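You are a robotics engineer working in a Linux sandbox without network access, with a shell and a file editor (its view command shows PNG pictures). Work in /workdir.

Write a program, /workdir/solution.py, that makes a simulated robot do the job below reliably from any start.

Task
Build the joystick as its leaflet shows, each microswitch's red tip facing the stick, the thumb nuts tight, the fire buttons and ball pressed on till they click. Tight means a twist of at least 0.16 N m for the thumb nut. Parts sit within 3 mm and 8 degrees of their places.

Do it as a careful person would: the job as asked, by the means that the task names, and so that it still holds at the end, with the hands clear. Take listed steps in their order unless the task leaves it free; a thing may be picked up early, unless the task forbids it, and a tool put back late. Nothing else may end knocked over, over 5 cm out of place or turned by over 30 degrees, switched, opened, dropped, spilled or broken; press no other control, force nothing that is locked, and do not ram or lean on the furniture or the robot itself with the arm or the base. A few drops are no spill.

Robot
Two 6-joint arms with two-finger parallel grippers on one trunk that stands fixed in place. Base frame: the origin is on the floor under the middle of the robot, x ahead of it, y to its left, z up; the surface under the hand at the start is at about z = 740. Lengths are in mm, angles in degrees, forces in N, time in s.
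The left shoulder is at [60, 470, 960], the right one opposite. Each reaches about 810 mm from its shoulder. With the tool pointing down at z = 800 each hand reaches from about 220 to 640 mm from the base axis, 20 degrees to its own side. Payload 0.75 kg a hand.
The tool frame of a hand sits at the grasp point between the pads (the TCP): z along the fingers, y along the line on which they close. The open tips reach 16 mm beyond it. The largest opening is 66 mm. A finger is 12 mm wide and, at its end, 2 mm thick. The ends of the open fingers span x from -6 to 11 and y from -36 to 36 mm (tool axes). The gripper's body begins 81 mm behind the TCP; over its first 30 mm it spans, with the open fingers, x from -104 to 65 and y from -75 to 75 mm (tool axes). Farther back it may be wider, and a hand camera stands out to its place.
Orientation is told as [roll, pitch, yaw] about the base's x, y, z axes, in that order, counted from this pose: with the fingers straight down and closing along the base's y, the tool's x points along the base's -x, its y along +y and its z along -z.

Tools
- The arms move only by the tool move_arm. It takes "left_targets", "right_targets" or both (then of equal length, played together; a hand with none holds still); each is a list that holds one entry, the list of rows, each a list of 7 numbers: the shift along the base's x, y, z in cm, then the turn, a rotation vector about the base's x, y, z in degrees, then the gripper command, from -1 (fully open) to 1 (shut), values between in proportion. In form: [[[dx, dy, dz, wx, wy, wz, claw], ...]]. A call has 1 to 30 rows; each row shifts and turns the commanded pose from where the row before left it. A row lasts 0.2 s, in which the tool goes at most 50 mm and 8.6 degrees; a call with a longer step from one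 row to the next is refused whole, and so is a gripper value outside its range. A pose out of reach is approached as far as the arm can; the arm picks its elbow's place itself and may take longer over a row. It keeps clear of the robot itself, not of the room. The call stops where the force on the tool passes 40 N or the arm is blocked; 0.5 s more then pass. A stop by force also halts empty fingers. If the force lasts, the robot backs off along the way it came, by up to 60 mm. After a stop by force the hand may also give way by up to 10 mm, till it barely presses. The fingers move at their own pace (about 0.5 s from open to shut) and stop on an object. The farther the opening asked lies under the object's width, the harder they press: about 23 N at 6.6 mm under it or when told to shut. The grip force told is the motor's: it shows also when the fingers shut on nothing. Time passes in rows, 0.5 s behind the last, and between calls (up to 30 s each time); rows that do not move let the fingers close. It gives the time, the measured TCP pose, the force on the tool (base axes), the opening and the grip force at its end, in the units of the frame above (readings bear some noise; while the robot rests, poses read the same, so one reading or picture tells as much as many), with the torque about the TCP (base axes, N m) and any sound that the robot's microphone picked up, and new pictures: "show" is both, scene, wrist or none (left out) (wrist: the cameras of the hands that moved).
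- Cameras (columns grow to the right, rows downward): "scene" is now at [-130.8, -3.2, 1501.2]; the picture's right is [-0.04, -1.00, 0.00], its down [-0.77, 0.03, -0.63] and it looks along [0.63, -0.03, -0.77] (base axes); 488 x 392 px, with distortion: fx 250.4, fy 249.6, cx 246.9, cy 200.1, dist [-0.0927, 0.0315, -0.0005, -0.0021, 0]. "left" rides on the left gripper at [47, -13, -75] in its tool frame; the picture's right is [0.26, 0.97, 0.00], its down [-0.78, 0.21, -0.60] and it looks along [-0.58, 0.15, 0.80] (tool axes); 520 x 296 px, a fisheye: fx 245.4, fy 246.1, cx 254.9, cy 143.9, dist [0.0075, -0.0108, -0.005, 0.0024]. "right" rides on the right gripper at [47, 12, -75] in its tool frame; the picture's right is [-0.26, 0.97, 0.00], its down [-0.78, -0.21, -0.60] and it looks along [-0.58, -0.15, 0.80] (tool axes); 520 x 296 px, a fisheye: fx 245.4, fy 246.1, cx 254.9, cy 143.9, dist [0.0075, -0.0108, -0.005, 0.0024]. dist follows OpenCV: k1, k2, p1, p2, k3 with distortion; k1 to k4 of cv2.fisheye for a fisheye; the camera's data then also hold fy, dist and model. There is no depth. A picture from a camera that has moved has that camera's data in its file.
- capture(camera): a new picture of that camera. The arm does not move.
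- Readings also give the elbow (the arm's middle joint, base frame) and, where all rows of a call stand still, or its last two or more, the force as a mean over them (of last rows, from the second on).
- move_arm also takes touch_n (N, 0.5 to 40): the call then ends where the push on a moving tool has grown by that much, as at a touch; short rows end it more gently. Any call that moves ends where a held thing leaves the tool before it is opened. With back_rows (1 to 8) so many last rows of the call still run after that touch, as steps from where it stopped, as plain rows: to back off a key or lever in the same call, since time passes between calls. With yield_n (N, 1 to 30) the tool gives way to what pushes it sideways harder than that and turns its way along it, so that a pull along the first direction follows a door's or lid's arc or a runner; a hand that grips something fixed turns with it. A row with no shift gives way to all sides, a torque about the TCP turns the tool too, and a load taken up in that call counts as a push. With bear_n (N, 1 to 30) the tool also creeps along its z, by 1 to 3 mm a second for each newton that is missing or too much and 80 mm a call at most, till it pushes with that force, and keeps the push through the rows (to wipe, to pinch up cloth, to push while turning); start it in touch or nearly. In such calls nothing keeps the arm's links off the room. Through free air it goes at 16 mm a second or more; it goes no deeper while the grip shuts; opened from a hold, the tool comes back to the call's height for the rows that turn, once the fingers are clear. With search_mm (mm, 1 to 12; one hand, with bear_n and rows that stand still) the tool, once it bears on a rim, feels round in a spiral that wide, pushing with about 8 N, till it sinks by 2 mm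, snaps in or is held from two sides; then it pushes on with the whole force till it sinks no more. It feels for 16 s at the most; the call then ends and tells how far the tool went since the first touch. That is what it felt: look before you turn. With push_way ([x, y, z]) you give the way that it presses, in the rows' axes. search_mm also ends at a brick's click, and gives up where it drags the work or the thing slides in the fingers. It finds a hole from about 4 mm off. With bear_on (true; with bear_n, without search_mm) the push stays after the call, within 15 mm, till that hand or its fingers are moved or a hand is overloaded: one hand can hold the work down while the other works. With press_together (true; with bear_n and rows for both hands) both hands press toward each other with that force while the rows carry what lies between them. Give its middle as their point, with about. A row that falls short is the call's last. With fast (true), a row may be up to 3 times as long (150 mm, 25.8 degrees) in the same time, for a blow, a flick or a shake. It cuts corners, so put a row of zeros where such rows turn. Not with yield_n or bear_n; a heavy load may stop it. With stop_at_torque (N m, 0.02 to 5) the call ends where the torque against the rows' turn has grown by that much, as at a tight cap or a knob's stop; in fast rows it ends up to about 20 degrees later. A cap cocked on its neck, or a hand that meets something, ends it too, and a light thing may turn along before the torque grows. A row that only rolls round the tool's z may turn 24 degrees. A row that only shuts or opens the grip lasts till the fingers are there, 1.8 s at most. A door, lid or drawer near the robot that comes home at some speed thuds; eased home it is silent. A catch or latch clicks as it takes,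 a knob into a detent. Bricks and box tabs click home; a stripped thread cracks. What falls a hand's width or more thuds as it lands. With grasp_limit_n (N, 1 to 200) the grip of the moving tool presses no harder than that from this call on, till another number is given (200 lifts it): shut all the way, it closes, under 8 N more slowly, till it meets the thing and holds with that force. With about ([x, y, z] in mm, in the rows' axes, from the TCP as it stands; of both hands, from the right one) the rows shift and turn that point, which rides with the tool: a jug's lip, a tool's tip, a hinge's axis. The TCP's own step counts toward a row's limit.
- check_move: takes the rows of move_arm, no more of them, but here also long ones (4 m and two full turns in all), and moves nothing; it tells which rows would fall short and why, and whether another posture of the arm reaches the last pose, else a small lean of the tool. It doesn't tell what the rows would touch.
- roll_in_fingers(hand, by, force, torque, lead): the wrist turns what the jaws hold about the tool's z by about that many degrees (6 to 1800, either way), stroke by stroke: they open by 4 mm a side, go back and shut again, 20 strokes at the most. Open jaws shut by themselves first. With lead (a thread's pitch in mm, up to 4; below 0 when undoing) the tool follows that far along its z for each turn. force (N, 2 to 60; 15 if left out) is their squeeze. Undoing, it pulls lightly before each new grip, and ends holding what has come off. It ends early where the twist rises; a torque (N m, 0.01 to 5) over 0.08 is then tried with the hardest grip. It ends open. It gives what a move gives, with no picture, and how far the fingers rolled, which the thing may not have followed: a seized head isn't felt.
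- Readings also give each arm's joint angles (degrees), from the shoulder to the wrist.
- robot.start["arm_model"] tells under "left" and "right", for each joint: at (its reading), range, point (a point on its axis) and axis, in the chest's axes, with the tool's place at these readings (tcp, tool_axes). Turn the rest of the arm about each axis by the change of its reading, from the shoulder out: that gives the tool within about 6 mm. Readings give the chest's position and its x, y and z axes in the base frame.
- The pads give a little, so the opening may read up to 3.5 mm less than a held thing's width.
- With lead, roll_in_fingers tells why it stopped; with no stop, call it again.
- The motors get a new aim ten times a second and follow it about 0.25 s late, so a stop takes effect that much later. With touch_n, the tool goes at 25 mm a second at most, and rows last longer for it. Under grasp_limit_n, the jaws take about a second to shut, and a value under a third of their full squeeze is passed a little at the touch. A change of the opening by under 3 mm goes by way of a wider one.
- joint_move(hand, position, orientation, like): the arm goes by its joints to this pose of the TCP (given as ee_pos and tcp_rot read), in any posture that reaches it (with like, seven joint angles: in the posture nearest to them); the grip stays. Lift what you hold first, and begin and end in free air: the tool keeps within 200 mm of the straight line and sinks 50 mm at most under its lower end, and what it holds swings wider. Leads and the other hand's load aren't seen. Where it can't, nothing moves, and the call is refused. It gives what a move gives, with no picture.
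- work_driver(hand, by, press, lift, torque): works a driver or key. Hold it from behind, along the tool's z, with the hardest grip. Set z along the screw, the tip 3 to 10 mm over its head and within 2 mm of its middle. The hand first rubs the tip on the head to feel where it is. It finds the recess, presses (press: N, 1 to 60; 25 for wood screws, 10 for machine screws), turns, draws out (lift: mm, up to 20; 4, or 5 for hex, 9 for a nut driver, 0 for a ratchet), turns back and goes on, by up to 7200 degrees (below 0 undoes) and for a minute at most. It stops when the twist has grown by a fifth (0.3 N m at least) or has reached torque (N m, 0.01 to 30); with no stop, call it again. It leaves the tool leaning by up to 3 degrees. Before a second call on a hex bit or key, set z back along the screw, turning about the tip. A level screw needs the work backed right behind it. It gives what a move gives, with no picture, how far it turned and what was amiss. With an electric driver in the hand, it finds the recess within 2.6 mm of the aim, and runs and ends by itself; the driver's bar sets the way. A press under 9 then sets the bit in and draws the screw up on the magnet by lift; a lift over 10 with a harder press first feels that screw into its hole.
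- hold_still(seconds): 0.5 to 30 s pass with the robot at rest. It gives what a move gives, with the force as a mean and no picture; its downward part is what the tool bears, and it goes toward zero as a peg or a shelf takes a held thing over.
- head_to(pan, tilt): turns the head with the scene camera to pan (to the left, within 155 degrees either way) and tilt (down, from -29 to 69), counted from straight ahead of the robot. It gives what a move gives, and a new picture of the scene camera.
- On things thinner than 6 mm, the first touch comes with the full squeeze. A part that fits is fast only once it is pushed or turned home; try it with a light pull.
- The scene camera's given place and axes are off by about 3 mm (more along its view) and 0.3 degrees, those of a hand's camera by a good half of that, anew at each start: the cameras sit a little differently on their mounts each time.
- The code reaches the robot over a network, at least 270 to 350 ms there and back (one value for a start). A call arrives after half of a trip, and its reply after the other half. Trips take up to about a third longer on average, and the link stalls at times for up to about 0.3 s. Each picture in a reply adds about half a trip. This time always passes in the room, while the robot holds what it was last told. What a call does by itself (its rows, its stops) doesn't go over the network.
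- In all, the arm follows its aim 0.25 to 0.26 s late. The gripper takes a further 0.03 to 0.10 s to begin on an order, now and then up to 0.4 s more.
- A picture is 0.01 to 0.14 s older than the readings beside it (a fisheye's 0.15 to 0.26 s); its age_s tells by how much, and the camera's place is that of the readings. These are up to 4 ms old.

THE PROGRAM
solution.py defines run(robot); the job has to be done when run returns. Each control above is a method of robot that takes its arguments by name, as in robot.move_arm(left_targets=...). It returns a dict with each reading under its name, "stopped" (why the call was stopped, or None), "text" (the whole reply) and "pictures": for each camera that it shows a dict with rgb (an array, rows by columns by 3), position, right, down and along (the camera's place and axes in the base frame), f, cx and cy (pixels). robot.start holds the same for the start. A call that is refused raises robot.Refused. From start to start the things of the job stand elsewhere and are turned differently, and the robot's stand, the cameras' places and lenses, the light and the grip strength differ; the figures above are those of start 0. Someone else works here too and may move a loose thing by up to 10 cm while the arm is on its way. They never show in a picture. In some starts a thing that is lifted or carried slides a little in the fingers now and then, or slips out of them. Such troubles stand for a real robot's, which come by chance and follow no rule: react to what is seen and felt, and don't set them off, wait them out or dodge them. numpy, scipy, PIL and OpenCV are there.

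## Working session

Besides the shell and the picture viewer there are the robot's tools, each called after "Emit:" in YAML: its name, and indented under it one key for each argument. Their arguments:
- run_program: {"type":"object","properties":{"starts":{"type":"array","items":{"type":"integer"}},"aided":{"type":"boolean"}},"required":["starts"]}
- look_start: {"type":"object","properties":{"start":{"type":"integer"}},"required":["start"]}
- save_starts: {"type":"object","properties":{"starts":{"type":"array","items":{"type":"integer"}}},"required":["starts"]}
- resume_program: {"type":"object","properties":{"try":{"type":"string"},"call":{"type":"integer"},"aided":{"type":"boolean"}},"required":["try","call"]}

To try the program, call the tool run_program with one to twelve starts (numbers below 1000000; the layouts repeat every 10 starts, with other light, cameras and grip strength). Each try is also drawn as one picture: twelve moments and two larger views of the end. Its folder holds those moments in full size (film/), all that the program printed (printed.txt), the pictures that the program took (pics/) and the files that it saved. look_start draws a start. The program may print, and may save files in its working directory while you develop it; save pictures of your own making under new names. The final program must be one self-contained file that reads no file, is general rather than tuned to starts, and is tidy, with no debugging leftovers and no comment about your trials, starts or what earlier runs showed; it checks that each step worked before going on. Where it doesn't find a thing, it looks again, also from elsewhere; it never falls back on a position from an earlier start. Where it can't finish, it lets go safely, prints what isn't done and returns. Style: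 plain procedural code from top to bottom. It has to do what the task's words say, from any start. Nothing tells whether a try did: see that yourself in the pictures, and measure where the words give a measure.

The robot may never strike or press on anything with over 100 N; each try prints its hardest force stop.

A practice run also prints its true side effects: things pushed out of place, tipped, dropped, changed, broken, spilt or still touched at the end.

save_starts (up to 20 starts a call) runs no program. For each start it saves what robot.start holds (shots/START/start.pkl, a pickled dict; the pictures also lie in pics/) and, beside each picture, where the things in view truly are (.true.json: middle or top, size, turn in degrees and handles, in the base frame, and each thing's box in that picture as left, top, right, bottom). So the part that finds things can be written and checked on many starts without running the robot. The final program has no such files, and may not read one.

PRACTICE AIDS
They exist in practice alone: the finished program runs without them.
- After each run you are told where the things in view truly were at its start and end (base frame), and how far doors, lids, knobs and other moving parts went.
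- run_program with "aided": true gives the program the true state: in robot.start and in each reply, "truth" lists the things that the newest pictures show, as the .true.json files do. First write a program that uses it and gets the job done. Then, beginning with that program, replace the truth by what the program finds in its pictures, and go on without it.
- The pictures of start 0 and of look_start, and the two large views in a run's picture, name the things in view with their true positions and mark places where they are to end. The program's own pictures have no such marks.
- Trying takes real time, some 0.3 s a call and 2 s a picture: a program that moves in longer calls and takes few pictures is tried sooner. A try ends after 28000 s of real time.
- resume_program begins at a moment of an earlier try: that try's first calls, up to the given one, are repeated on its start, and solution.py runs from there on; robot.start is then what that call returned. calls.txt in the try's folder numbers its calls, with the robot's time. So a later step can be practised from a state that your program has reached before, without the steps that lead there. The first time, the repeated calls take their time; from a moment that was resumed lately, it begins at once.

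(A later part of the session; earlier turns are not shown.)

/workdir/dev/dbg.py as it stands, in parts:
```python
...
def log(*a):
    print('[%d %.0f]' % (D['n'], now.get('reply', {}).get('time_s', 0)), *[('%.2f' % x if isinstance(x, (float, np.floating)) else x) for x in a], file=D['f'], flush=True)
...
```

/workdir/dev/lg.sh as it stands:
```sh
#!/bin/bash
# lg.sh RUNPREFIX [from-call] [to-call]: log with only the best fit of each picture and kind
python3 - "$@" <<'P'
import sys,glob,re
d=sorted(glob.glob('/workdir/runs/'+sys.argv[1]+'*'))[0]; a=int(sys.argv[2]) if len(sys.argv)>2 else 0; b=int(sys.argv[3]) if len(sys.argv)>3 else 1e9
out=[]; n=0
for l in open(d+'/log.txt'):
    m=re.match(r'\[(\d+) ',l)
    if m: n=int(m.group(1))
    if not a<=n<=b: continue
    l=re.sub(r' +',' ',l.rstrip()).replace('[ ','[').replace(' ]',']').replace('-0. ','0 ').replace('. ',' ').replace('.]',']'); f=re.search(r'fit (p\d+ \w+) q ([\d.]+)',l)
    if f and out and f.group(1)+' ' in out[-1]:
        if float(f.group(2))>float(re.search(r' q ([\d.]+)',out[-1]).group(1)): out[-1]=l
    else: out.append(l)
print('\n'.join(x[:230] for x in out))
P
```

View /workdir/tmp/s23.png

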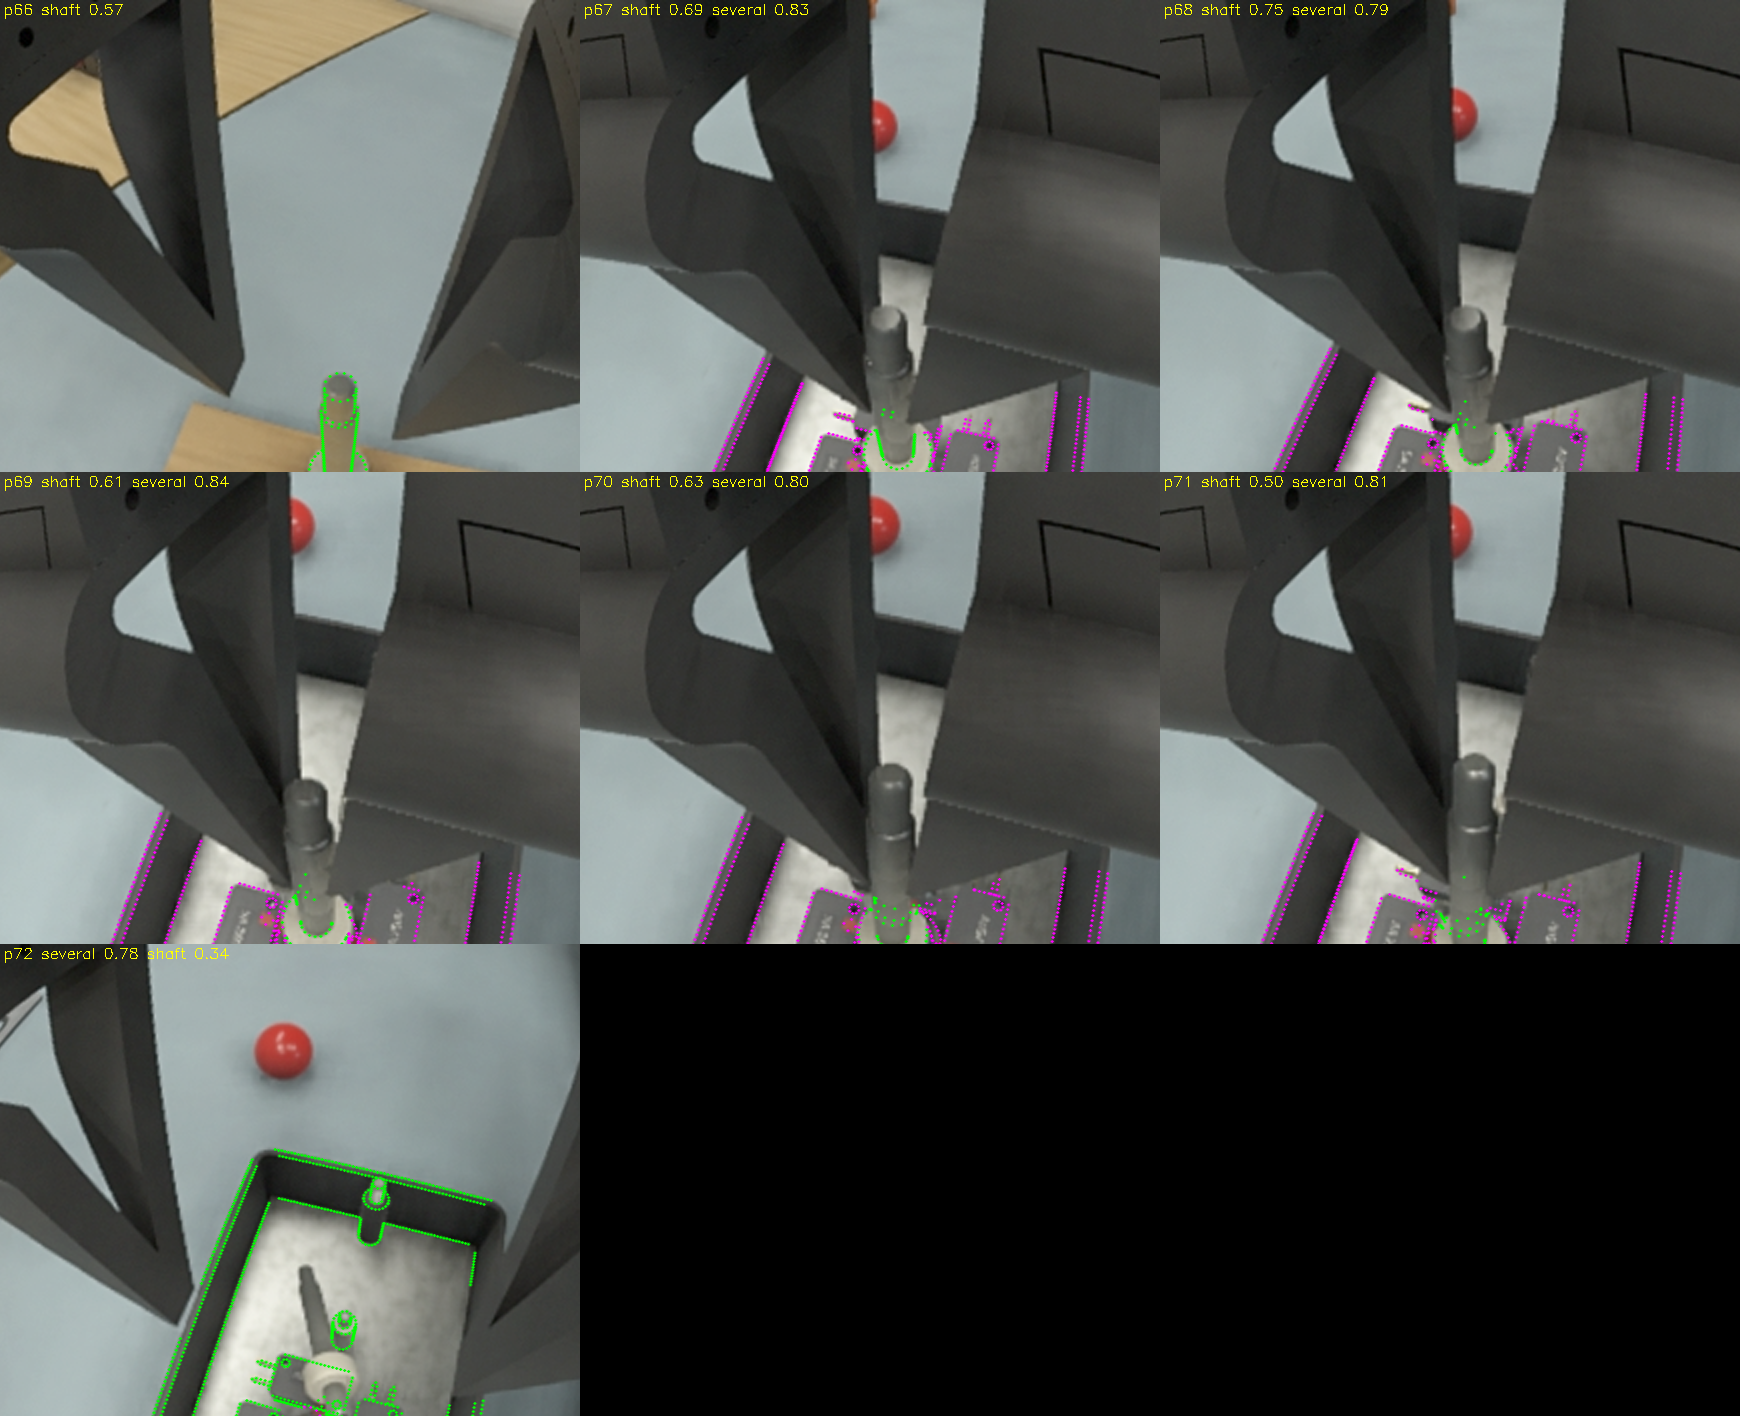

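View /workdir/tmp/s16.png

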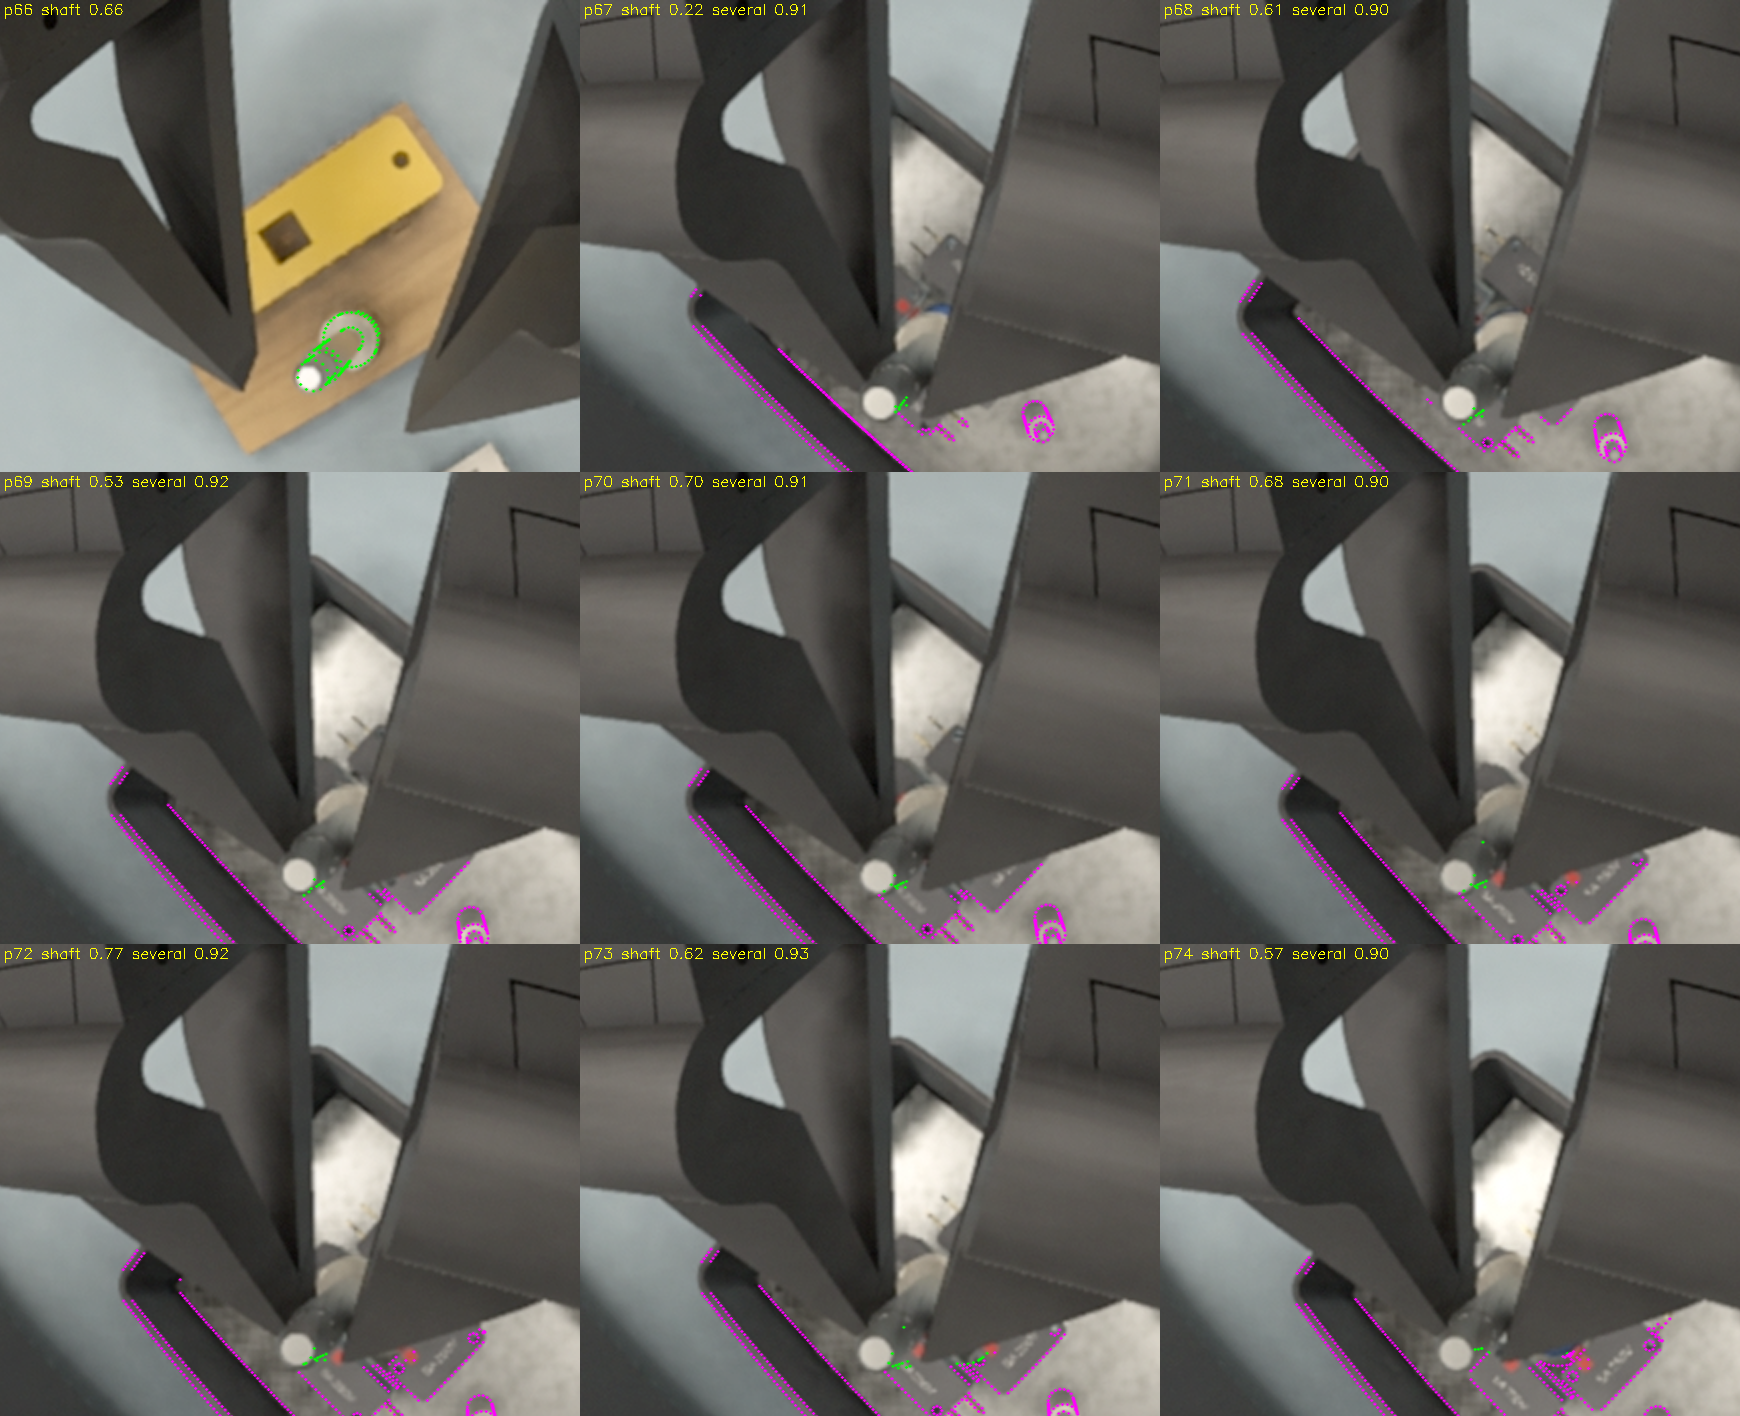

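```bash
cd /workdir && cat src/c_edge.py; sed -n 1,45p src/e_sight.py
```

```text
# ------------------------------------------------------------------------- cameras and edge fitting

TABLE_COLOUR = (135, 155, 168)
BLACK, DARK, GREY, CREAM = (52, 50, 52), (15, 15, 15), (85, 82, 83), (205, 195, 175)
STEEL, SHINY, PLATE, BRASS = (170, 170, 170), (141, 140, 139), (125, 122, 128), (150, 140, 90)
RED, ORANGE, YELLOW, WOOD, BLUE = (200, 50, 45), (225, 110, 45), (220, 180, 35), (175, 135, 80), (50, 90, 160)


def project(pic, points):
    """Pixels of points in the base frame."""
    x, y, z = np.moveaxis(apply(inv(pic["pose"]), points), -1, 0)
    k = pic["dist"]
    if pic["model"] == "fisheye":
        r = np.hypot(x, y) + 1e-9
        t = np.minimum(np.arctan2(r, z), 1.5)
        s = t * (1 + k[0] * t**2 + k[1] * t**4 + k[2] * t**6 + k[3] * t**8) / r
        u, v = s * x, s * y
    else:
        x, y = x / np.maximum(z, 1), y / np.maximum(z, 1)
        r2 = x * x + y * y
        s = 1 + k[0] * r2 + k[1] * r2**2 + k[4] * r2**3
        u = s * x + 2 * k[2] * x * y + k[3] * (r2 + 2 * x * x)
        v = s * y + k[2] * (r2 + 2 * y * y) + 2 * k[3] * x * y
    return np.stack([pic["f"] * u + pic["cx"], pic["fy"] * v + pic["cy"]], -1)


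def rays(pic, pixels):
    """Directions, in the base frame, of the rays through pixels."""
    K = np.array([[pic["f"], 0, pic["cx"]], [0, pic["fy"], pic["cy"]], [0, 0, 1]])
    undistort = cv2.fisheye.undistortPoints if pic["model"] == "fisheye" else cv2.undistortPoints
    plane = undistort(np.array(pixels, float).reshape(-1, 1, 2), K, np.array(pic["dist"], float)).reshape(-1, 2)
    return unit(np.c_[plane, np.ones(len(plane))]) @ pic["pose"][:3, :3].T


def sample(image, pixels):
    pixels = pixels.astype(np.float32)
    return cv2.remap(image, pixels[..., 0], pixels[..., 1], cv2.INTER_LINEAR)


def block(x, y, half_x, half_y, z0, z1, colour, hole=None, corner=0.5, weight=1.0):
    return dict(form="block", at=np.array([x, y]), half=np.array([half_x, half_y]), z=(z0, z1),
                colour=colour, hole=hole, corner=corner, weight=weight)


def rod(x, y, radius, z0, z1, colour, hole=None, weight=1.0):
    return dict(form="rod", at=np.array([x, y]), half=radius, z=(z0, z1), colour=colour, hole=hole, weight=weight)


def globe(radius, top, colour):
    return dict(rod(0, 0, radius, 0, top, colour), form="globe", middle=np.array([0, 0, top - radius]))


def crossing(offset, way, radius):
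    """Where rays enter and leave a circle or a sphere about the origin."""
    a, b = (way * way).sum(1) + 1e-12, way @ offset
    disc = b * b - a * (offset @ offset - radius * radius)
    root = np.sqrt(np.maximum(disc, 0))
    return np.where(disc > 0, (-b - root) / a, np.inf), np.where(disc > 0, (-b + root) / a, -np.inf)


def side_span(solid, half, eye, way):
    """Where rays enter and leave a solid, its top and bottom left aside."""
    if solid["form"] == "globe":
        return crossing(eye - solid["middle"], way, half)
    offset = eye[:2] - solid["at"]
    if solid["form"] == "rod":
        return crossing(offset, way[:, :2], half)
    t0, t1 = (-np.array(half) - offset) / way[:, :2], (np.array(half) - offset) / way[:, :2]
    return np.minimum(t0, t1).max(1), np.maximum(t0, t1).min(1)


def cast(pic, bodies, pixels):
    """Range and rough colour that a list of (solids, pose) would show at pixels."""
    ways = rays(pic, pixels)
    depth, colour = np.full(len(ways), np.inf), np.tile(np.array(TABLE_COLOUR, float), (len(ways), 1))
    for solids, T in bodies:
        eye, way = apply(inv(T), pic["pose"][:3, 3]), ways @ T[:3, :3] + 1e-12
        for s in solids:
            za, zb = (s["z"][0] - eye[2]) / way[:, 2], (s["z"][1] - eye[2]) / way[:, 2]
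            face = np.minimum(za, zb)
            t0, t1 = side_span(s, s["half"], eye, way)
            t0, t1 = np.maximum(t0, face), np.minimum(t1, np.maximum(za, zb))
            if s["hole"] is not None:
                h0, h1 = side_span(s, s["hole"], eye, way)
                t0 = np.where((h0 < t0) & (t0 < h1), h1, t0)
            hit = (t0 < t1) & (t0 > 0) & (t0 < depth)
            depth[hit] = t0[hit]
            colour[hit] = np.where(t0[hit] == face[hit], 1.0, 0.8 if s["form"] == "globe" else 0.5)[:, None] * s["colour"]
    return depth, colour


def segment(a, b, step):
    a, b = np.array(a, float), np.array(b, float)
    count = max(1, int(norm(b - a) / step))
    return a + (b - a) * ((np.arange(count) + 0.5) / count)[:, None], np.tile(unit(b - a), (count, 1))


def circle(middle, radius, step, u=(1, 0, 0), v=(0, 1, 0)):
    a = np.linspace(0, 2 * np.pi, max(8, int(6.3 * radius / step)), endpoint=False)[:, None]
    return middle + radius * (np.cos(a) * u + np.sin(a) * v), np.cos(a) * v - np.sin(a) * u


def edges_of(solid, eye, step):
    """Runs of points and directions along the edges of a solid, as seen from eye."""
    (x, y), (z0, z1), size = solid["at"], solid["z"], solid["half"]
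    if solid["form"] == "globe":
        to_eye = eye - solid["middle"]
        part, u = (size / norm(to_eye)) ** 2, unit(np.cross(to_eye, (1, 0.3, 0)))
        return [circle(solid["middle"] + part * to_eye, size * np.sqrt(1 - part), step, u, unit(np.cross(to_eye, u)))]
    runs = []
    for half in [size] if solid["hole"] is None else [size, solid["hole"]]:
        for z in (z1, z0) if z1 - z0 > 1.5 else (z1,):
            if solid["form"] == "rod":
                runs.append(circle((x, y, z), half, step))
                continue
            (hx, hy), c = half, solid["corner"]
            for k in (-1, 1):
                runs.append(segment((x - hx + c, y + k * hy, z), (x + hx - c, y + k * hy, z), step))
                runs.append(segment((x + k * hx, y - hy + c, z), (x + k * hx, y + hy - c, z), step))
    if solid["form"] == "rod":
        dx, dy = eye[:2] - (x, y)
        angles = np.arctan2(dy, dx) + np.arccos(min(1.0, size / (np.hypot(dx, dy) + 1e-9))) * np.array([-1, 1])
        sides = size * np.c_[np.cos(angles), np.sin(angles)]
    else:
        sides = size * np.array([(1, 1), (1, -1), (-1, 1), (-1, -1)]) if solid["corner"] < 1 else []
    if z1 - z0 >= 3:
        runs += [segment((x + dx, y + dy, z0 + 0.7), (x + dx, y + dy, z1 - 0.7), step) for dx, dy in sides]
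    return runs


def normals(pic, points, ways):
    return unit(project(pic, points + 0.1 * ways) - project(pic, points))[:, ::-1] * (1, -1)


def visible_edges(pic, solids, T, others, step):
    """Edge points that a picture should show, with their weight, normal and expected change of colour."""
    eye = pic["pose"][:3, 3]
    runs = [(p, d, np.full(len(p), s["weight"])) for s in solids if s["weight"] for p, d in edges_of(s, apply(inv(T), eye), step)]
    points, ways, weight = (np.concatenate(column) for column in zip(*runs))
    keep = sample(pic["free"], project(pic, apply(T, points))[None])[0] == 255
    if keep.sum() < 8:
        return None
    points, ways, weight, X = points[keep], ways[keep], weight[keep], apply(T, points[keep])
    uv, across = project(pic, X), normals(pic, X, ways @ T[:3, :3].T)
    depth, colour = cast(pic, [(solids, T), *others], np.vstack([uv + k * across for k in (-0.2, 0.2, -1.6, 1.6)]))
    depth, colour = depth.reshape(4, -1), colour.reshape(4, -1, 3)
    change, away = colour[1] - colour[0], np.linalg.norm(X - eye, axis=1)
    contrast = np.linalg.norm(change, axis=1)
    grazing = (ways[:, 2] != 0) * 3.0
    seen = (np.abs(depth[:2] - away).min(0) < 0.012 * away + grazing) & (contrast > 25)
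    crowded = np.linalg.norm(colour[3] - colour[2] - change, axis=1) > 0.35 * contrast
    shiny = (colour[:2] == SHINY).all(2).any(0) & (colour[:2].mean(2).min(0) > 75)
    shiny |= np.isclose(unit(colour[:2]) @ unit(np.array(BRASS)), 1).any(0)
    if seen.sum() < 8:
        return None
    return points[seen], (weight * np.where(crowded, 0.25, 1.0))[seen], across[seen], unit(change[seen]), shiny[seen]


def contrasts(steps, change, shiny):
    """How well steps of colour match the expected change; on shiny metal any step does."""
    return np.where(shiny[:, None], np.linalg.norm(steps, axis=2), np.einsum("nsc,nc->ns", steps, change))


def find_edges(pic, uv, across, change, shiny, reach):
    """How far along its normal each expected edge truly lies (pixels), and how strong it is."""
    s = np.arange(-reach - 1, reach + 1.01, 0.5)
    profile = sample(pic["smooth"], uv[:, None] + across[:, None] * s[None, :, None])
    slope = contrasts(profile[:, 2:] - profile[:, :-2], change, shiny)
    peak = (slope[:, 1:-1] >= slope[:, :-2]) & (slope[:, 1:-1] >= slope[:, 2:])
    score = peak * np.sqrt(np.maximum(slope[:, 1:-1], 0)) * np.exp(-0.5 * (s[2:-2] / (0.8 * reach)) ** 2)
    i, n = score.argmax(1) + 1, np.arange(len(uv))
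    a, b, c = slope[n, i - 1], slope[n, i], slope[n, i + 1]
    return s[i + 1] + 0.25 * np.clip((a - c) / np.minimum(a - 2 * b + c, -1e-6), -1, 1), np.where(score.max(1) > 0, b, 0)


def fit(pic, solids, guess, doubt, reaches=(8, 5, 3, 2, 2), others=(), pivot=(0, 0, 0)):
    """Refine a pose by the edges in a picture. Doubt is how far the guess may be off, in its own axes about the pivot.

    Gives the pose, the share of the expected edges that were found, and the information that they carry."""
    T, hinge = guess, frame(pivot)
    step = max(1.0, max(np.max(s["half"]) for s in solids) / 40)
    for reach in reaches:
        edges = visible_edges(pic, solids, T, others, step)
        if edges is None:
            return guess, 0.0, np.zeros((6, 6))
        points, weight, across, change, shiny = edges
        uv = project(pic, apply(T, points))
        shift, strength = find_edges(pic, uv, across, change, shiny, reach)
        nudged = [apply(T @ hinge @ frame(e[:3], e[3:]), points - pivot) for e in 0.05 * np.eye(6)]
        J = ((project(pic, np.array(nudged)) - uv) * across).sum(2).T / 0.05
        off, stiff, x = six(inv(guess @ hinge) @ T @ hinge), np.diag(1 / np.square(doubt)), np.zeros(6)
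        trust = weight * np.clip((strength - 3) / 12, 0, 1) / max(0.6, 0.2 * reach) ** 2
        for scale in np.geomspace(reach, max(0.6, 0.18 * reach), 6):
            weighted = J.T * trust / (1 + ((shift - J @ x) / scale) ** 2) ** 2
            x = np.linalg.solve(weighted @ J + stiff, weighted @ shift - stiff @ off)
        T = T @ hinge @ frame(x[:3], x[3:]) @ inv(hinge)
    return T, (weight * (strength > 5) * (np.abs(shift - J @ x) < 0.9)).sum() / weight.sum(), weighted @ J


# --------------------------------------------------------------------------------- finding things

# A finger's outline in the tool frame, y counted from its inner face: back edge, tip, far edge.
FINGER_EDGES = [((14.5, 15.5, -15.5), (8.6, 3.1, 13.9)), ((7.6, 0, 15.85), (0.8, -0.1, 15.65)), ((-2.2, 0.15, 13.4), (-19.3, 4.9, -34.4))]


def finger_points(width, side):
    """Points on the outside of a finger's blade, of its knuckle and of its root."""
    blade = [(x, y, 16 - d) for d in (0, 4, 9, 16, 25, 35, 45, 55, 68)
             for x, y in ((9.5 + 0.2 * d, 0), (8.1 + 0.2 * d, 2 + 0.43 * d), (-1.1 - 0.27 * d, 0), (-1.1 - 0.3 * d, 2 + 0.3 * d))]
    knuckle = [(x, y, z) for x, z in ((17, -36), (25, -41), (28.5, -50), (27, -60), (10, -60)) for y in (1, 14, 28)]
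    root = [(x, y, z) for x, z in ((27, -56), (28, -75), (5, -75), (-20, -60)) for y in (0, 14, 33)]
    return [(np.array(piece, float) + (0, width / 2, 0)) * (1, side, 1) for piece in (blade, knuckle, root)]


def develop(camera):
    """The newest picture of a camera, with its true pose and a mask of what the fingers leave free."""
    pic = dict(now["reply"]["pictures"][camera])
    u, _, v = np.linalg.svd(np.array([pic["right"], pic["down"], pic["along"]], float).T)
    pic["pose"] = frame(pic["position"])
    pic["pose"][:3, :3] = u @ v
    pic["smooth"] = cv2.GaussianBlur(pic["rgb"].astype(np.float32), (0, 0), 0.6)
    free = np.full(pic["rgb"].shape[:2], 255, np.uint8)
    if camera in HANDS:
        mount = arms[camera].setdefault("mount", inv(read_pose(camera)) @ pic["pose"])
        pic["pose"], pic["width"], pic["joints"] = tool(camera) @ mount, opening(camera), read_joints(camera)
        rows, columns = np.indices(free.shape)
        free[np.hypot(columns - pic["cx"], rows - pic["cy"]) > 250] = 0
        for piece in finger_points(pic["width"], -1) + finger_points(pic["width"], 1):
            cv2.fillConvexPoly(free, cv2.convexHull(project(pic, apply(tool(camera), piece)).round().astype(np.int32)), 0)
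    pic["free"] = cv2.erode(free, np.ones((5, 5), np.uint8), borderValue=0)
    return pic


def snap(hand):
    """Let the hand come to rest and take a picture with its camera."""
    call("move_arm", **{hand + "_targets": [[[0, 0, 0, 0, 0, 0, arms[hand]["claw"]]]]}, show="wrist")
    return develop(hand)


def fit_mount(hand, pics):
    """Correct the camera's place on the hand by where the fingers' edges show."""
    points, ways = (np.concatenate(column) for column in zip(*[segment(a, b, 2.0) for a, b in FINGER_EDGES]))
    shift = np.zeros(3)
    for reach in (14, 10, 6, 3, 2, 2):
```

```bash
cd /workdir && cat src/g_plan.py
```

```text
# --------------------------------------------------------------------------------- choosing a grip

def hold(width, low, bite, lean, yaws=(0,), places=((0, 0),), rolls=(0,), play=6.0, give=4.5):
    """A way to hold a thing: its width there, the height of the fingertips, how far behind them the grip's middle lies,
    how far the hand may lean while it fits the part (below 0: for carrying only), the room beside each open finger,
    and how far under the width the opening may read."""
    return dict(width=width, low=low, bite=bite, lean=lean, yaws=yaws, places=places, rolls=rolls,
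                opening=width + 2 * play, least=width - give)


HOLDS = dict(
    case=[hold(3, 17, 12, -1, (0, 180), ((0, 53.5), (0, -53.5)), (0, -9, 9, -18, 18), play=7, give=2.7)],
    bush=[hold(19.5, 8.3, 1.7, 0), hold(20, 3, 4, -1)],
    switch=[hold(16, 2.5, 3.5, 0, (90, 270), ((0, 3),)),
            hold(16, 2, 4, -1, (90, 270, 70, 110, 250, 290), ((0, 1),), (0, -8, 8), play=10),
            hold(35, 2, 4, -1, (0, 180, 20, 160, 200, 340), ((0, 3.5),), play=8, give=9),
            hold(16, 2, 4, -1, (50, 130, 230, 310), ((0, 1),), play=15)],
    shaft=[hold(8.3, 50, 9, 48)],
    gate=[hold(30, -0.5, 3, 32, rolls=(0, -9, 9, -18, 18)),
          hold(30, -0.5, 3, -1, (0, -20, 20), ((-46, 0), (46, 0), (-20, 0), (20, 0)), (0, -9, 9, -18, 18), play=9)],
    cover=[hold(43, 5.5, 4, 40, range(0, 360, 15))],
    nut=[hold(24, 5, 4.5, 0, places=((-3.6, 0),)), hold(24, 5, 4.5, -1)],
    button=[hold(21.2, 23.5, 3, 24), hold(29, 13, 7, -1)],
    washer=[hold(17.2, 4, 3.5, 24)],
    ball=[hold(35, 6.5, 8, 16)],
)
LEANS = (-44, *range(-40, 41, 8), 44, 48, 52, 56)   # above 0, the hand's camera is on the low side and looks ahead
TURNS = {kind: np.array([flat(0, 0, 0, yaw) for yaw in range(0, 360, 15 if kind in ROUND else 180 if kind == "gate" else 360)])
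         for kind in HOLDS}


def pick_options(hand, kind, T, way):
    """The grips of a way to hold a thing: each as a tool pose in the thing's frame, with the turned pose of the thing
    at which it is taken best, the cost of that, and the hand's lean."""
    grips, extra, leans = [], [], []
    for place, yaw, lean, roll in itertools.product(way["places"], way["yaws"], LEANS, way["rolls"]):
        G = flat(0, 0, 0, yaw) @ frame(turn=(0, -lean, 0)) @ frame(turn=(roll, 0, 0)) @ FINGERS_DOWN
        G[:3, 3] = np.r_[place, 0] - apply(G, np.array(TIP) - (0, 0, way["bite"]))
        tips = apply(G, [(x, y * (way["opening"] / 2 + 2), TIP[2]) for x in (-1.1, 9.5) for y in (0, -1, 1)])[:, 2]
        G[2, 3] += max(way["low"] - tips[[0, 3]].min(), TABLE + 1 - T[2, 3] - tips.min())
        grips.append(G)
        leans.append(max(-lean, 2 * lean if kind == "shaft" else lean))   # the shaft's foot stays in the picture
        extra.append((lean / 22) ** 2 + (roll / 9) ** 2 + 0.7 * HOLDS[kind].index(way) +
                     (abs(np.cos(np.radians(yaw))) if kind == "cover" else 1.5 * (yaw % 90 > 0)))
    turned = T @ TURNS[kind]
    costs = pose_costs(hand, turned[:, None] @ grips, way["opening"], 7, 1, kind, np.array(extra))
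    return np.array(grips), turned[costs.argmin(0)], costs.min(0), np.array(leans)


def free_seats(kind):
    return np.array([seat for seat in STEPS[kind]["seats"] if all(other != kind or norm((seat - T)[:3, 3]) > 1 for other, T in built)])


def seat_costs(hand, kind, seats, grips, extra=0.0):
    """The seats with all their turns, and the costs of fitting a part there with each grip."""
    turned = np.array([seat @ flat(0, 0, 0, yaw) for seat in seats for yaw in STEPS[kind]["turns"]])
    poses = known["case"] @ flat(0, 0, STEPS[kind]["release"]) @ turned[:, None] @ grips
    if is_built("cover"):
        extra = extra + 1.5 * np.abs(poses[..., :3, 0] @ known["case"][:3, 0])   # the boss stays in the camera's view
    if kind == "nut":
        extra = extra + np.maximum(solve(hand, poses)[..., 5] + 50, 0) / 40   # the wrist has room for a stroke
    return turned, pose_costs(hand, poses, HOLDS[kind][0]["width"] + 1, 1.5, -2, kind, extra)


def plan_direct(kind, T, seats):
    """The cheapest way to take a part so that it can go straight to one of the seats."""
    plans, way = [], HOLDS[kind][0]
    for hand in HANDS:
        grips, turned, costs, leans = pick_options(hand, kind, T, way)
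        total = seat_costs(hand, kind, seats, grips, np.where(leans <= way["lean"], costs, np.inf))[1].min(0)
        best = total.argmin()
        plans.append(dict(cost=total[best], hand=hand, kind=kind, way=way, at=turned[best], grip=grips[best]))
    return min(plans, key=lambda plan: plan["cost"])


def upright_cost(hand, places):
    """The cost of the posture with the fingers straight down at places."""
    poses = np.tile(FINGERS_DOWN, (len(places), 1, 1))
    poses[:, :3, 3] = places
    return posture_cost(hand, solve(hand, poses) * [1, 1, 1, 1, 1, 0])


def free_places(kind, seats=(), reserved=()):
    """Poses at which a thing can be laid down, and how ill they suit a new, upright grip on it for one of the seats."""
    grid = np.mgrid[260:600:15, -300:301:15, TABLE + 4:TABLE + 5].reshape(3, -1).T
    cost = np.min([upright_cost(hand, grid) + (upright_cost(hand, (known["case"] @ seats)[:, :3, 3]).min() if len(seats) else 0)
                   for hand in HANDS], 0)
    room = room_at(grid, kind)
    for T in [*reserved, *[known["case"]] * (kind != "case")]:
        room = np.minimum(room, distance(FOOTPRINT, apply(inv(T), grid)) - 28)
    size = np.abs(HULL[kind][:, :2]).max(0).min()
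    cost = np.where(room > size + 20, np.minimum(cost, 30) + (np.maximum(size + 45 - room, 0) / 12) ** 2, np.inf)
    best = [i for i in np.argsort(cost)[:300] if np.isfinite(cost[i])]
    poses = np.array([flat(*grid[i, :2], TABLE, yaw) for i in best for yaw in range(0, 360, 20)]).reshape(-1, 4, 4)
    outline = HULL[kind][cv2.convexHull(HULL[kind][:, :2].astype(np.float32), returnPoints=False)[:, 0]]
    outline = np.vstack([segment(a, b, 12)[0] for a, b in zip(outline, np.roll(outline, 1, 0))]) * (1, 1, 0) + (0, 0, 4)
    return poses, np.repeat(cost[best], 18) + np.where(room_at(spread(poses, outline), kind).min(-1, initial=99) > 15, 0, np.inf)


def plan_move(kind, T, places, place_costs, hands=HANDS, within=np.inf):
    """The cheapest way to take a thing, with the hand within a distance of its shoulder, and lay it at one of several poses."""
    plans = [dict(cost=np.inf)]
    for hand, way in itertools.product(hands, HOLDS[kind] if len(places) else ()):
        grips, turned, costs, _ = pick_options(hand, kind, T, way)
        costs[np.linalg.norm(spread(turned @ grips, [(0, 0, -80)])[:, 0, :2] - arms[hand]["shoulder"][:2], axis=1) > within] = np.inf
        best = np.argsort(costs)[:16]
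        extra = costs[best] + (place_costs + np.linalg.norm(places[:, :2, 3] - T[:2, 3], axis=1) / 300)[:, None]
        total = pose_costs(hand, places[:, None] @ grips[best], way["opening"], 10, 3, kind, extra)
        place, i = np.unravel_index(total.argmin(), total.shape)
        plans.append(dict(cost=total.min(), hand=hand, kind=kind, way=way, at=turned[best[i]], grip=grips[best[i]], to=places[place]))
    return min(plans, key=lambda plan: plan["cost"])


# Places for the case where both hands reach it from straight above, and how much each is disliked.
STATIONS = [(flat(280 + dx, -15 + dy, TABLE, yaw + turn) @ flat(-STICK, 0), (dx / 15) ** 2 + (dy / 15) ** 2 + (turn / 15) ** 2 + 3 * (yaw > 0))
            for dx in (0, -8) for dy in (0, -12, 15) for yaw in (-90, 90) for turn in (0, -12, 12)]
FOOTPRINT = [block(0, 0, 92, 55, 0, 40, BLACK)]
LIFTING_RANGE = 562.0   # with the case or the hand farther from its shoulder, an arm is too weak to lift the case
```

```bash
cd /workdir && cat > dev/stat.py <<'P'
"""stat.py KIND RUN... : per insertion, rubs and outcome"""
import sys,glob,re
kind=sys.argv[1]
for r in sys.argv[2:]:
    for d in sorted(glob.glob(f'/workdir/runs/{r}_*')):
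        cur=None; out=[]; tilt=''
        for l in open(d+'/log.txt'):
            m=re.search(r'TAKE (\w+) %s cost \S+ tilt (\d+)'%kind,l)
            if m: tilt=m.group(1)[0]+m.group(2)
            if f'ENTER {kind}' in l: cur=dict(r=0,l=0,t=tilt,ih=re.search(r'in hand \[ *(\S+)',l).group(1))
            if cur is None: continue
            if ' rub ' in l: cur['r']+=1
            if ' lined ' in l: cur['l']+=1
            if ' IN ' in l: out.append(f"{cur['t']}/x{cur['ih']}:{cur['l']}l{cur['r']}r"); cur=None
            elif 'TROUBLE' in l: out.append(f"{cur['t']}/x{cur['ih']}:{cur['l']}l{cur['r']}r!FAIL"); cur=None
        if out: print(d.split('/')[-1],' '.join(out))
P
python3 dev/stat.py shaft 037 038 039 040 041 042 043 | head -60; python3 dev/stat.py button 043 042 041 040 | head -40
```

```text
037_start2 l16/x-13.6:1l1r
037_start3 l0/x6.3:5l21r!FAIL l0/x10.2:1l3r
037_start5 l16/x-13.:1l1r
037_start6 l40/x44.8:2l4r
037_start8 l8/x-3.7:1l0r
037_start9 l8/x-4.1:1l0r
038_start13 l0/x3.4:1l0r
038_start14 l16/x-10.7:2l3r
038_start15 l16/x-12.4:1l0r
038_start16 l40/x41.5:3l12r
038_start17 l16/x-13.3:1l0r
038_start18 l16/x-13.2:1l0r
038_start19 l8/x-4.8:1l1r
038_start24 l16/x-12.2:2l4r
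038_start27 l16/x-15.4:1l1r
043_start10 l24/x-20.4:1l1r
043_start11 l32/x-29.2:1l1r
043_start12 l16/x-11.3:1l3r
043_start16 l40/x-33.3:5l12r!FAIL l40/x-24.1:5l10r!FAIL l40/x-24.6:4l8r
043_start17 l16/x-11.7:1l0r
043_start20 l24/x-20.2:1l0r
043_start21 l32/x-27.:1l0r
043_start22 l16/x-12.7:1l0r
043_start23 l0/x3.9:3l12r
043_start25 l16/x-10.8:1l3r
043_start26 l40/x-32.5:1l1r
043_start28 l8/x-3.7:1l0r
043_start10 l8/x-0.7:1l1r r0/x3.8:1l1r
043_start11 l16/x-2.9:1l0r r0/x3.6:1l1r
043_start12 r0/x3.2:1l1r r0/x5.1:1l1r
043_start17 l16/x9.3:1l2r r0/x3.6:5l10r!FAIL r0/x3.9:5l10r!FAIL r0/x6.9:2l4r!FAIL
043_start20 l8/x-1.1:1l0r l24/x-5.7:1l1r
043_start21 l16/x-4.7:1l1r r0/x3.8:1l0r
043_start22 r0/x4.7:1l1r r0/x4.3:1l0r
043_start25 r0/x2.9:1l0r l24/x-7.:1l1r
043_start26 r0/x3.7:1l0r r0/x3.:1l1r
043_start28 r8/x6.3:1l0r r0/x3.7:1l1r
```

```bash
cd /workdir && dev/lg.sh 043_start17 668 770 | cut -c1-190 | grep -v "  at \| rub \|\] at " | head -70; cat dev/lib.py | head -40
```

```text
[669 1612] fit p124 several q 0.43 [278.1 -36.9 740.2 0.3 -96] moved [3.9 1.1 0.2 0.3 0 0.4]
[669 1612] fit p124 nut q 0.93 [268.3 -114.1 781 1.3 174] moved [1.4 -1.2 -3.1 0.6 0.9 0]
[669 1612] FITTED nut [1.4 -1.2 -3.1 0.6 0.9 0] true [0.7 0.5 7] yaw 154 tilt 0 case [279.0, -35.0] -96.00
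[669 1612] DONE nut
[669 1612] CHECKPOINT done_nut_669
[669 1612] SURVEY
[673 1626] fit p126 button q 0.89 [511.9 39.8 740.1 0 180] moved [-0.1 -0.3 0.1 0 0 -0]
[673 1626] examine left button [520.7 41.5 740 0 180] [511.9 39.8 740 0 180] [([512.0, 41.0, 754.0], 50.0, 0)]
[673 1626] TAKE left button cost 0.7 tilt 16 at [511.9 39.8 740 0 -45] q [-43 -21 40 -1 55 2]
[675 1632] fit p127 button q 0.70 [512.1 38.7 739 0.5 -45] moved [1.9 -0.2 -1 0 -0.5 0.1]
[676 1634] settle [0.5 -0.7 0.6] -> [0.5 -0.7 0.6] 0
[679 1639] settle [0.8 -1 1.5] -> [0.2 0.2 -0.3] 2
[681 1643] taken, width 20.70 force [10.8, -10.4, -6.3]
[681 1643] CHECKPOINT put_button_681
[683 1650] fit p128 button q 0.73 [249.9 -78.7 794.6 4.9 -5.6] moved [3 -1.2 -1.5 -3.4 -3.8 0]
[683 1650] fit p128 several q 0.63 [278.6 -37.5 739.7 0.1 -95.7] moved [0.5 0.6 -0.3 0 -0.1 0.3]
[683 1650] ENTER button left [44 -27 26.5 0 90] err [0 2.5 28.3] in hand [9.3 -1.2 42.2] q [-76 -28 43 16 71 -75]
[685 1653] fit p129 button q 0.62 [247.9 -80.1 791 0.9 -5.7] moved [-0.1 0.2 0.2 0 -0.2 0]
[685 1653] fit p129 several q 0.60 [278.5 -37.5 740 0.2 -95.8] moved [0 -0.1 0 -0.1 -0.2 -0.1]
[685 1653] lined [1.7 0.7 24.3] 0
[692 1674] IN [-0.1 4.9 12.1]
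[693 1676] BEAR 6 [3.3 -9 9.4] [43.7 -20.7 63.3] clicks 0
[694 1678] BEAR 11 [2.5 2 9.6] [42.3 -16.6 59.2] clicks 0
[695 1681] BEAR 16 [2.6 -8.2 21.3] [42.6 -16.1 58.7] clicks 0
[696 1685] BEAR 21 [0.2 0 26.7] [42.2 -15.8 58.3] clicks 0
[697 1689] CALL move_arm {} | REACH
[697 1689] BEAR 26 [2.5 -11.7 28.7] [42.3 -15.7 58.2] clicks 0
[700 1694] CHECKPOINT home_button_700
[703 1698] fit p130 several q 0.59 [275.1 -32 740.2 0.2 -98.4] moved [-5.1 -3.9 0.2 0 -0.2 -2.7]
[703 1698] fit p130 button q 0.28 [245.2 -76.6 785.1 33.3 -4.3] moved [3.9 -4.6 12.2 -12.5 -30.8 0.2]
[703 1698] FITTED button None true [0.5 0.3 25.5] yaw 109 tilt 50 case [275.0, -30.0] -99.00
[705 1702] fit p131 several q 0.62 [275 -32.1 740.3 0.4 -98.4] moved [0.1 -0.1 0.3 0 -0.4 0]
[705 1702] fit p131 button q 0.32 [240.7 -77.3 788.2 24.4 -5.8] moved [-0.3 -6 15 -15.5 -18.5 -0.1]
[705 1702] FITTED button None true [0.5 0.3 25.5] yaw 109 tilt 50 case [275.0, -30.0] -99.00
[705 1702] TROUBLE the button is not on its seat @ bring_home < build_in < persist
[705 1702] SURVEY
[707 1709] SURVEY
[710 1715] fit p134 button q 0.92 [351.7 -221.1 739.3 0.1 -179.8] moved [0.3 -1.1 -0.7 0.1 0.1 0.2]
[710 1715] examine right button [361.5 -221.5 740 0 180] [351.7 -221.1 740 0 -179.8] [([354.0, -220.0, 754.0], 50.0, 0)]
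[710 1715] TAKE right button cost 0.0 tilt 0 at [351.7 -221.1 740 0 -179.8] q [41 -53 102 0 41 -139]
[712 1721] fit p135 button q 0.81 [351.7 -220.9 739.3 0.5 -179.7] moved [0.6 -0.5 -0.7 0.1 0.5 0.1]
[713 1722] settle [0.5 0.1 0.2] -> [0.5 0.1 0.2] 0
[714 1724] settle [-0.3 -0.8 1.4] -> [-0.3 -0.8 1.4] 0
[716 1728] taken, width 20.30 force [-1.6, -1.0, -7.6]
[716 1728] CHECKPOINT put_button_716
[719 1737] fit p136 button q 0.54 [247.3 -68.9 808.3 2.5 -8.5] moved [0.4 -0.1 2.4 -0.2 -1.8 -0]
[719 1737] fit p136 several q 0.64 [274.6 -31.2 740.5 0.4 -98.2] moved [-0.8 -0.5 0.5 -0.3 0.2 0.2]
[719 1737] ENTER button right [44 -27 26.5 0 90] err [-2.7 5.5 39.5] in hand [3.6 -0.5 40.8] q [65 -53 85 0 57 73]
[721 1741] fit p137 button q 0.50 [246.7 -64.9 809.6 4.9 -8.3] moved [-1.6 2 3.3 2.6 0.5 -0]
[721 1741] fit p137 several q 0.65 [274.4 -31.3 741 0.3 -98.2] moved [0.1 -0.2 1 -0.3 0.1 -0]
[722 1743] CALL move_arm {} stopped in row 4 (right hand): the force on the tool passed its limit at 40 N (the reading |
[723 1744] fit p138 button q 0.51 [246.7 -65.9 809.3 2.5 -8.8] moved [-0.8 0.7 2.7 0.2 -0.6 -0]
[723 1744] fit p138 several q 0.64 [274.2 -31.7 740.7 0.3 -98.5] moved [0.5 -0.1 0.7 -0.3 -0.1 -0.2]
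[726 1748] lined [-7.5 2.2 39.6] 3
[731 1767] fit p139 button q 0.43 [241.8 -62.2 808.3 2.4 -8.6] moved [-0.2 0.2 2.8 -1.2 -2 -0]
[731 1767] fit p139 several q 0.65 [274.4 -31.2 740.7 0.6 -98.4] moved [-0.6 0.1 0.7 -0.6 -0.1 0]
[732 1769] CALL move_arm {} stopped in row 4 (right hand): the force on the tool passed its limit at 46 N (the reading |
[733 1770] fit p140 button q 0.53 [243.6 -61.2 807.5 3.2 -8.7] moved [1.3 -0.3 -2.1 0.1 -0.9 0]
[733 1770] fit p140 several q 0.66 [274.1 -31.5 740.9 0.7 -98.3] moved [0.3 -0.2 0.9 -0.7 0 0.1]
[736 1774] lined [-7.5 0.8 40.9] 3
[740 1792] CALL move_arm {} stopped in row 5 (right hand): the force on the tool passed its limit at 45 N (the reading |
[741 1793] fit p141 button q 0.50 [244 -64.8 810 1.9 -7.6] moved [-0.5 0.4 0 0.7 1.1 -0]
[741 1793] fit p141 several q 0.60 [274.3 -31.6 740.7 0.3 -98.3] moved [0.1 0.2 0.7 -0.3 0.1 0]
[742 1796] CALL move_arm {} stopped in row 7 (right hand): the force on the tool passed its limit at 50 N (the reading |
[743 1797] fit p142 button q 0.54 [245.8 -63 809 1.5 -7.8] moved [0.6 -1 -1 -1.5 -0.4 0]
[743 1797] fit p142 several q 0.60 [274.7 -31.3 740.6 0.3 -98.2] moved [-0.4 0.4 0.6 -0.2 0.3 0.1]
[746 1801] lined [-8.7 2.2 41.9] 3
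[747 1804] CALL move_arm {} stopped in row 11 (right hand): the force on the tool passed its limit at 40 N (the readin |
[750 1819] CALL move_arm {} stopped in row 5 (right hand): the force on the tool passed its limit at 50 N (the reading |
[751 1820] fit p143 button q 0.56 [245.9 -63.3 808.8 2.6 -7.8] moved [0.6 -0.2 -1.1 -0.1 -0.3 0]
import glob,pickle,json,sys
for f in sorted(glob.glob('/workdir/src/[a-z]_*.py')): exec(compile(open(f).read(),f,'exec'))
np.set_printoptions(suppress=True,linewidth=220,precision=2)
class Fake: pass
def load_start(s):
    Fake.start=pickle.load(open(f'/workdir/shots/{s}/start.pkl','rb')); now.update(robot=Fake,reply=Fake.start)
    for h in HANDS: set_up_arm(h)
def truth(s): return json.load(open(f'/workdir/shots/{s}/pics/000_scene.true.json'))['things']
def overlay(p,items,s=2,g=.7,mask=True):
    im=(255*(p['rgb'][:,:,::-1]/255.)**g).astype(np.uint8); im=cv2.resize(im,None,fx=s,fy=s,interpolation=cv2.INTER_CUBIC)
    if mask: cv2.drawContours(im,cv2.findContours(cv2.resize(p['free'],None,fx=s,fy=s,interpolation=cv2.INTER_NEAREST),cv2.RETR_LIST,cv2.CHAIN_APPROX_NONE)[0],-1,(255,0,0),1)
    for k,(solids,T) in enumerate(items):
        e=visible_edges(p,solids,T,[it for j,it in enumerate(items) if j!=k],1.5)
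        if e is None: continue
        for u in project(p,apply(T,e[0])): cv2.circle(im,tuple((((u+.5)*s-.5)*16).round().astype(int)),14,[(0,255,0),(255,0,255),(0,255,255),(255,255,0)][k%4],-1,cv2.LINE_AA,4)
    return im
def sheet(ims,c,path='/workdir/tmp/a.png'):
    h=max(i.shape[0] for i in ims); w=max(i.shape[1] for i in ims); ims=[cv2.copyMakeBorder(i,0,h-i.shape[0],0,w-i.shape[1],0) for i in ims]
    while len(ims)%c: ims.append(ims[0]*0)
    cv2.imwrite(path,np.vstack([np.hstack(ims[i:i+c]) for i in range(0,len(ims),c)]))
```

```bash
cd /workdir && dev/lg.sh 043_start17 685 693 | cut -c1-190 | head -20; cd dev; python3 show.py 043_start17 127 128 129 130 136 137 -s 2.0 -c 3 -r 130,60,420,296
```

```text
[685 1653] fit p129 button q 0.62 [247.9 -80.1 791 0.9 -5.7] moved [-0.1 0.2 0.2 0 -0.2 0]
[685 1653] fit p129 several q 0.60 [278.5 -37.5 740 0.2 -95.8] moved [0 -0.1 0 -0.1 -0.2 -0.1]
[685 1653] lined [1.7 0.7 24.3] 0
[686 1656] at [-0.6 -0.6 16.1] F [-4 14 1]
[686 1656] rub 1.20
[687 1662] at [-1.2 1.7 14.1] F [-4 20 2]
[688 1664] at [1.1 2.3 14.1] F [0 1 5]
[689 1665] at [0.8 2.3 13.9] F [-5 21 2]
[689 1665] rub 1.20
[690 1671] at [-0.5 3.8 12.6] F [0 8 4]
[691 1672] at [-0.2 4.8 12.2] F [6 -16 8]
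[692 1674] at [-0.1 4.9 12.1] F [6 -14 7]
[692 1674] IN [-0.1 4.9 12.1]
[693 1676] BEAR 6 [3.3 -9 9.4] [43.7 -20.7 63.3] clicks 0
```

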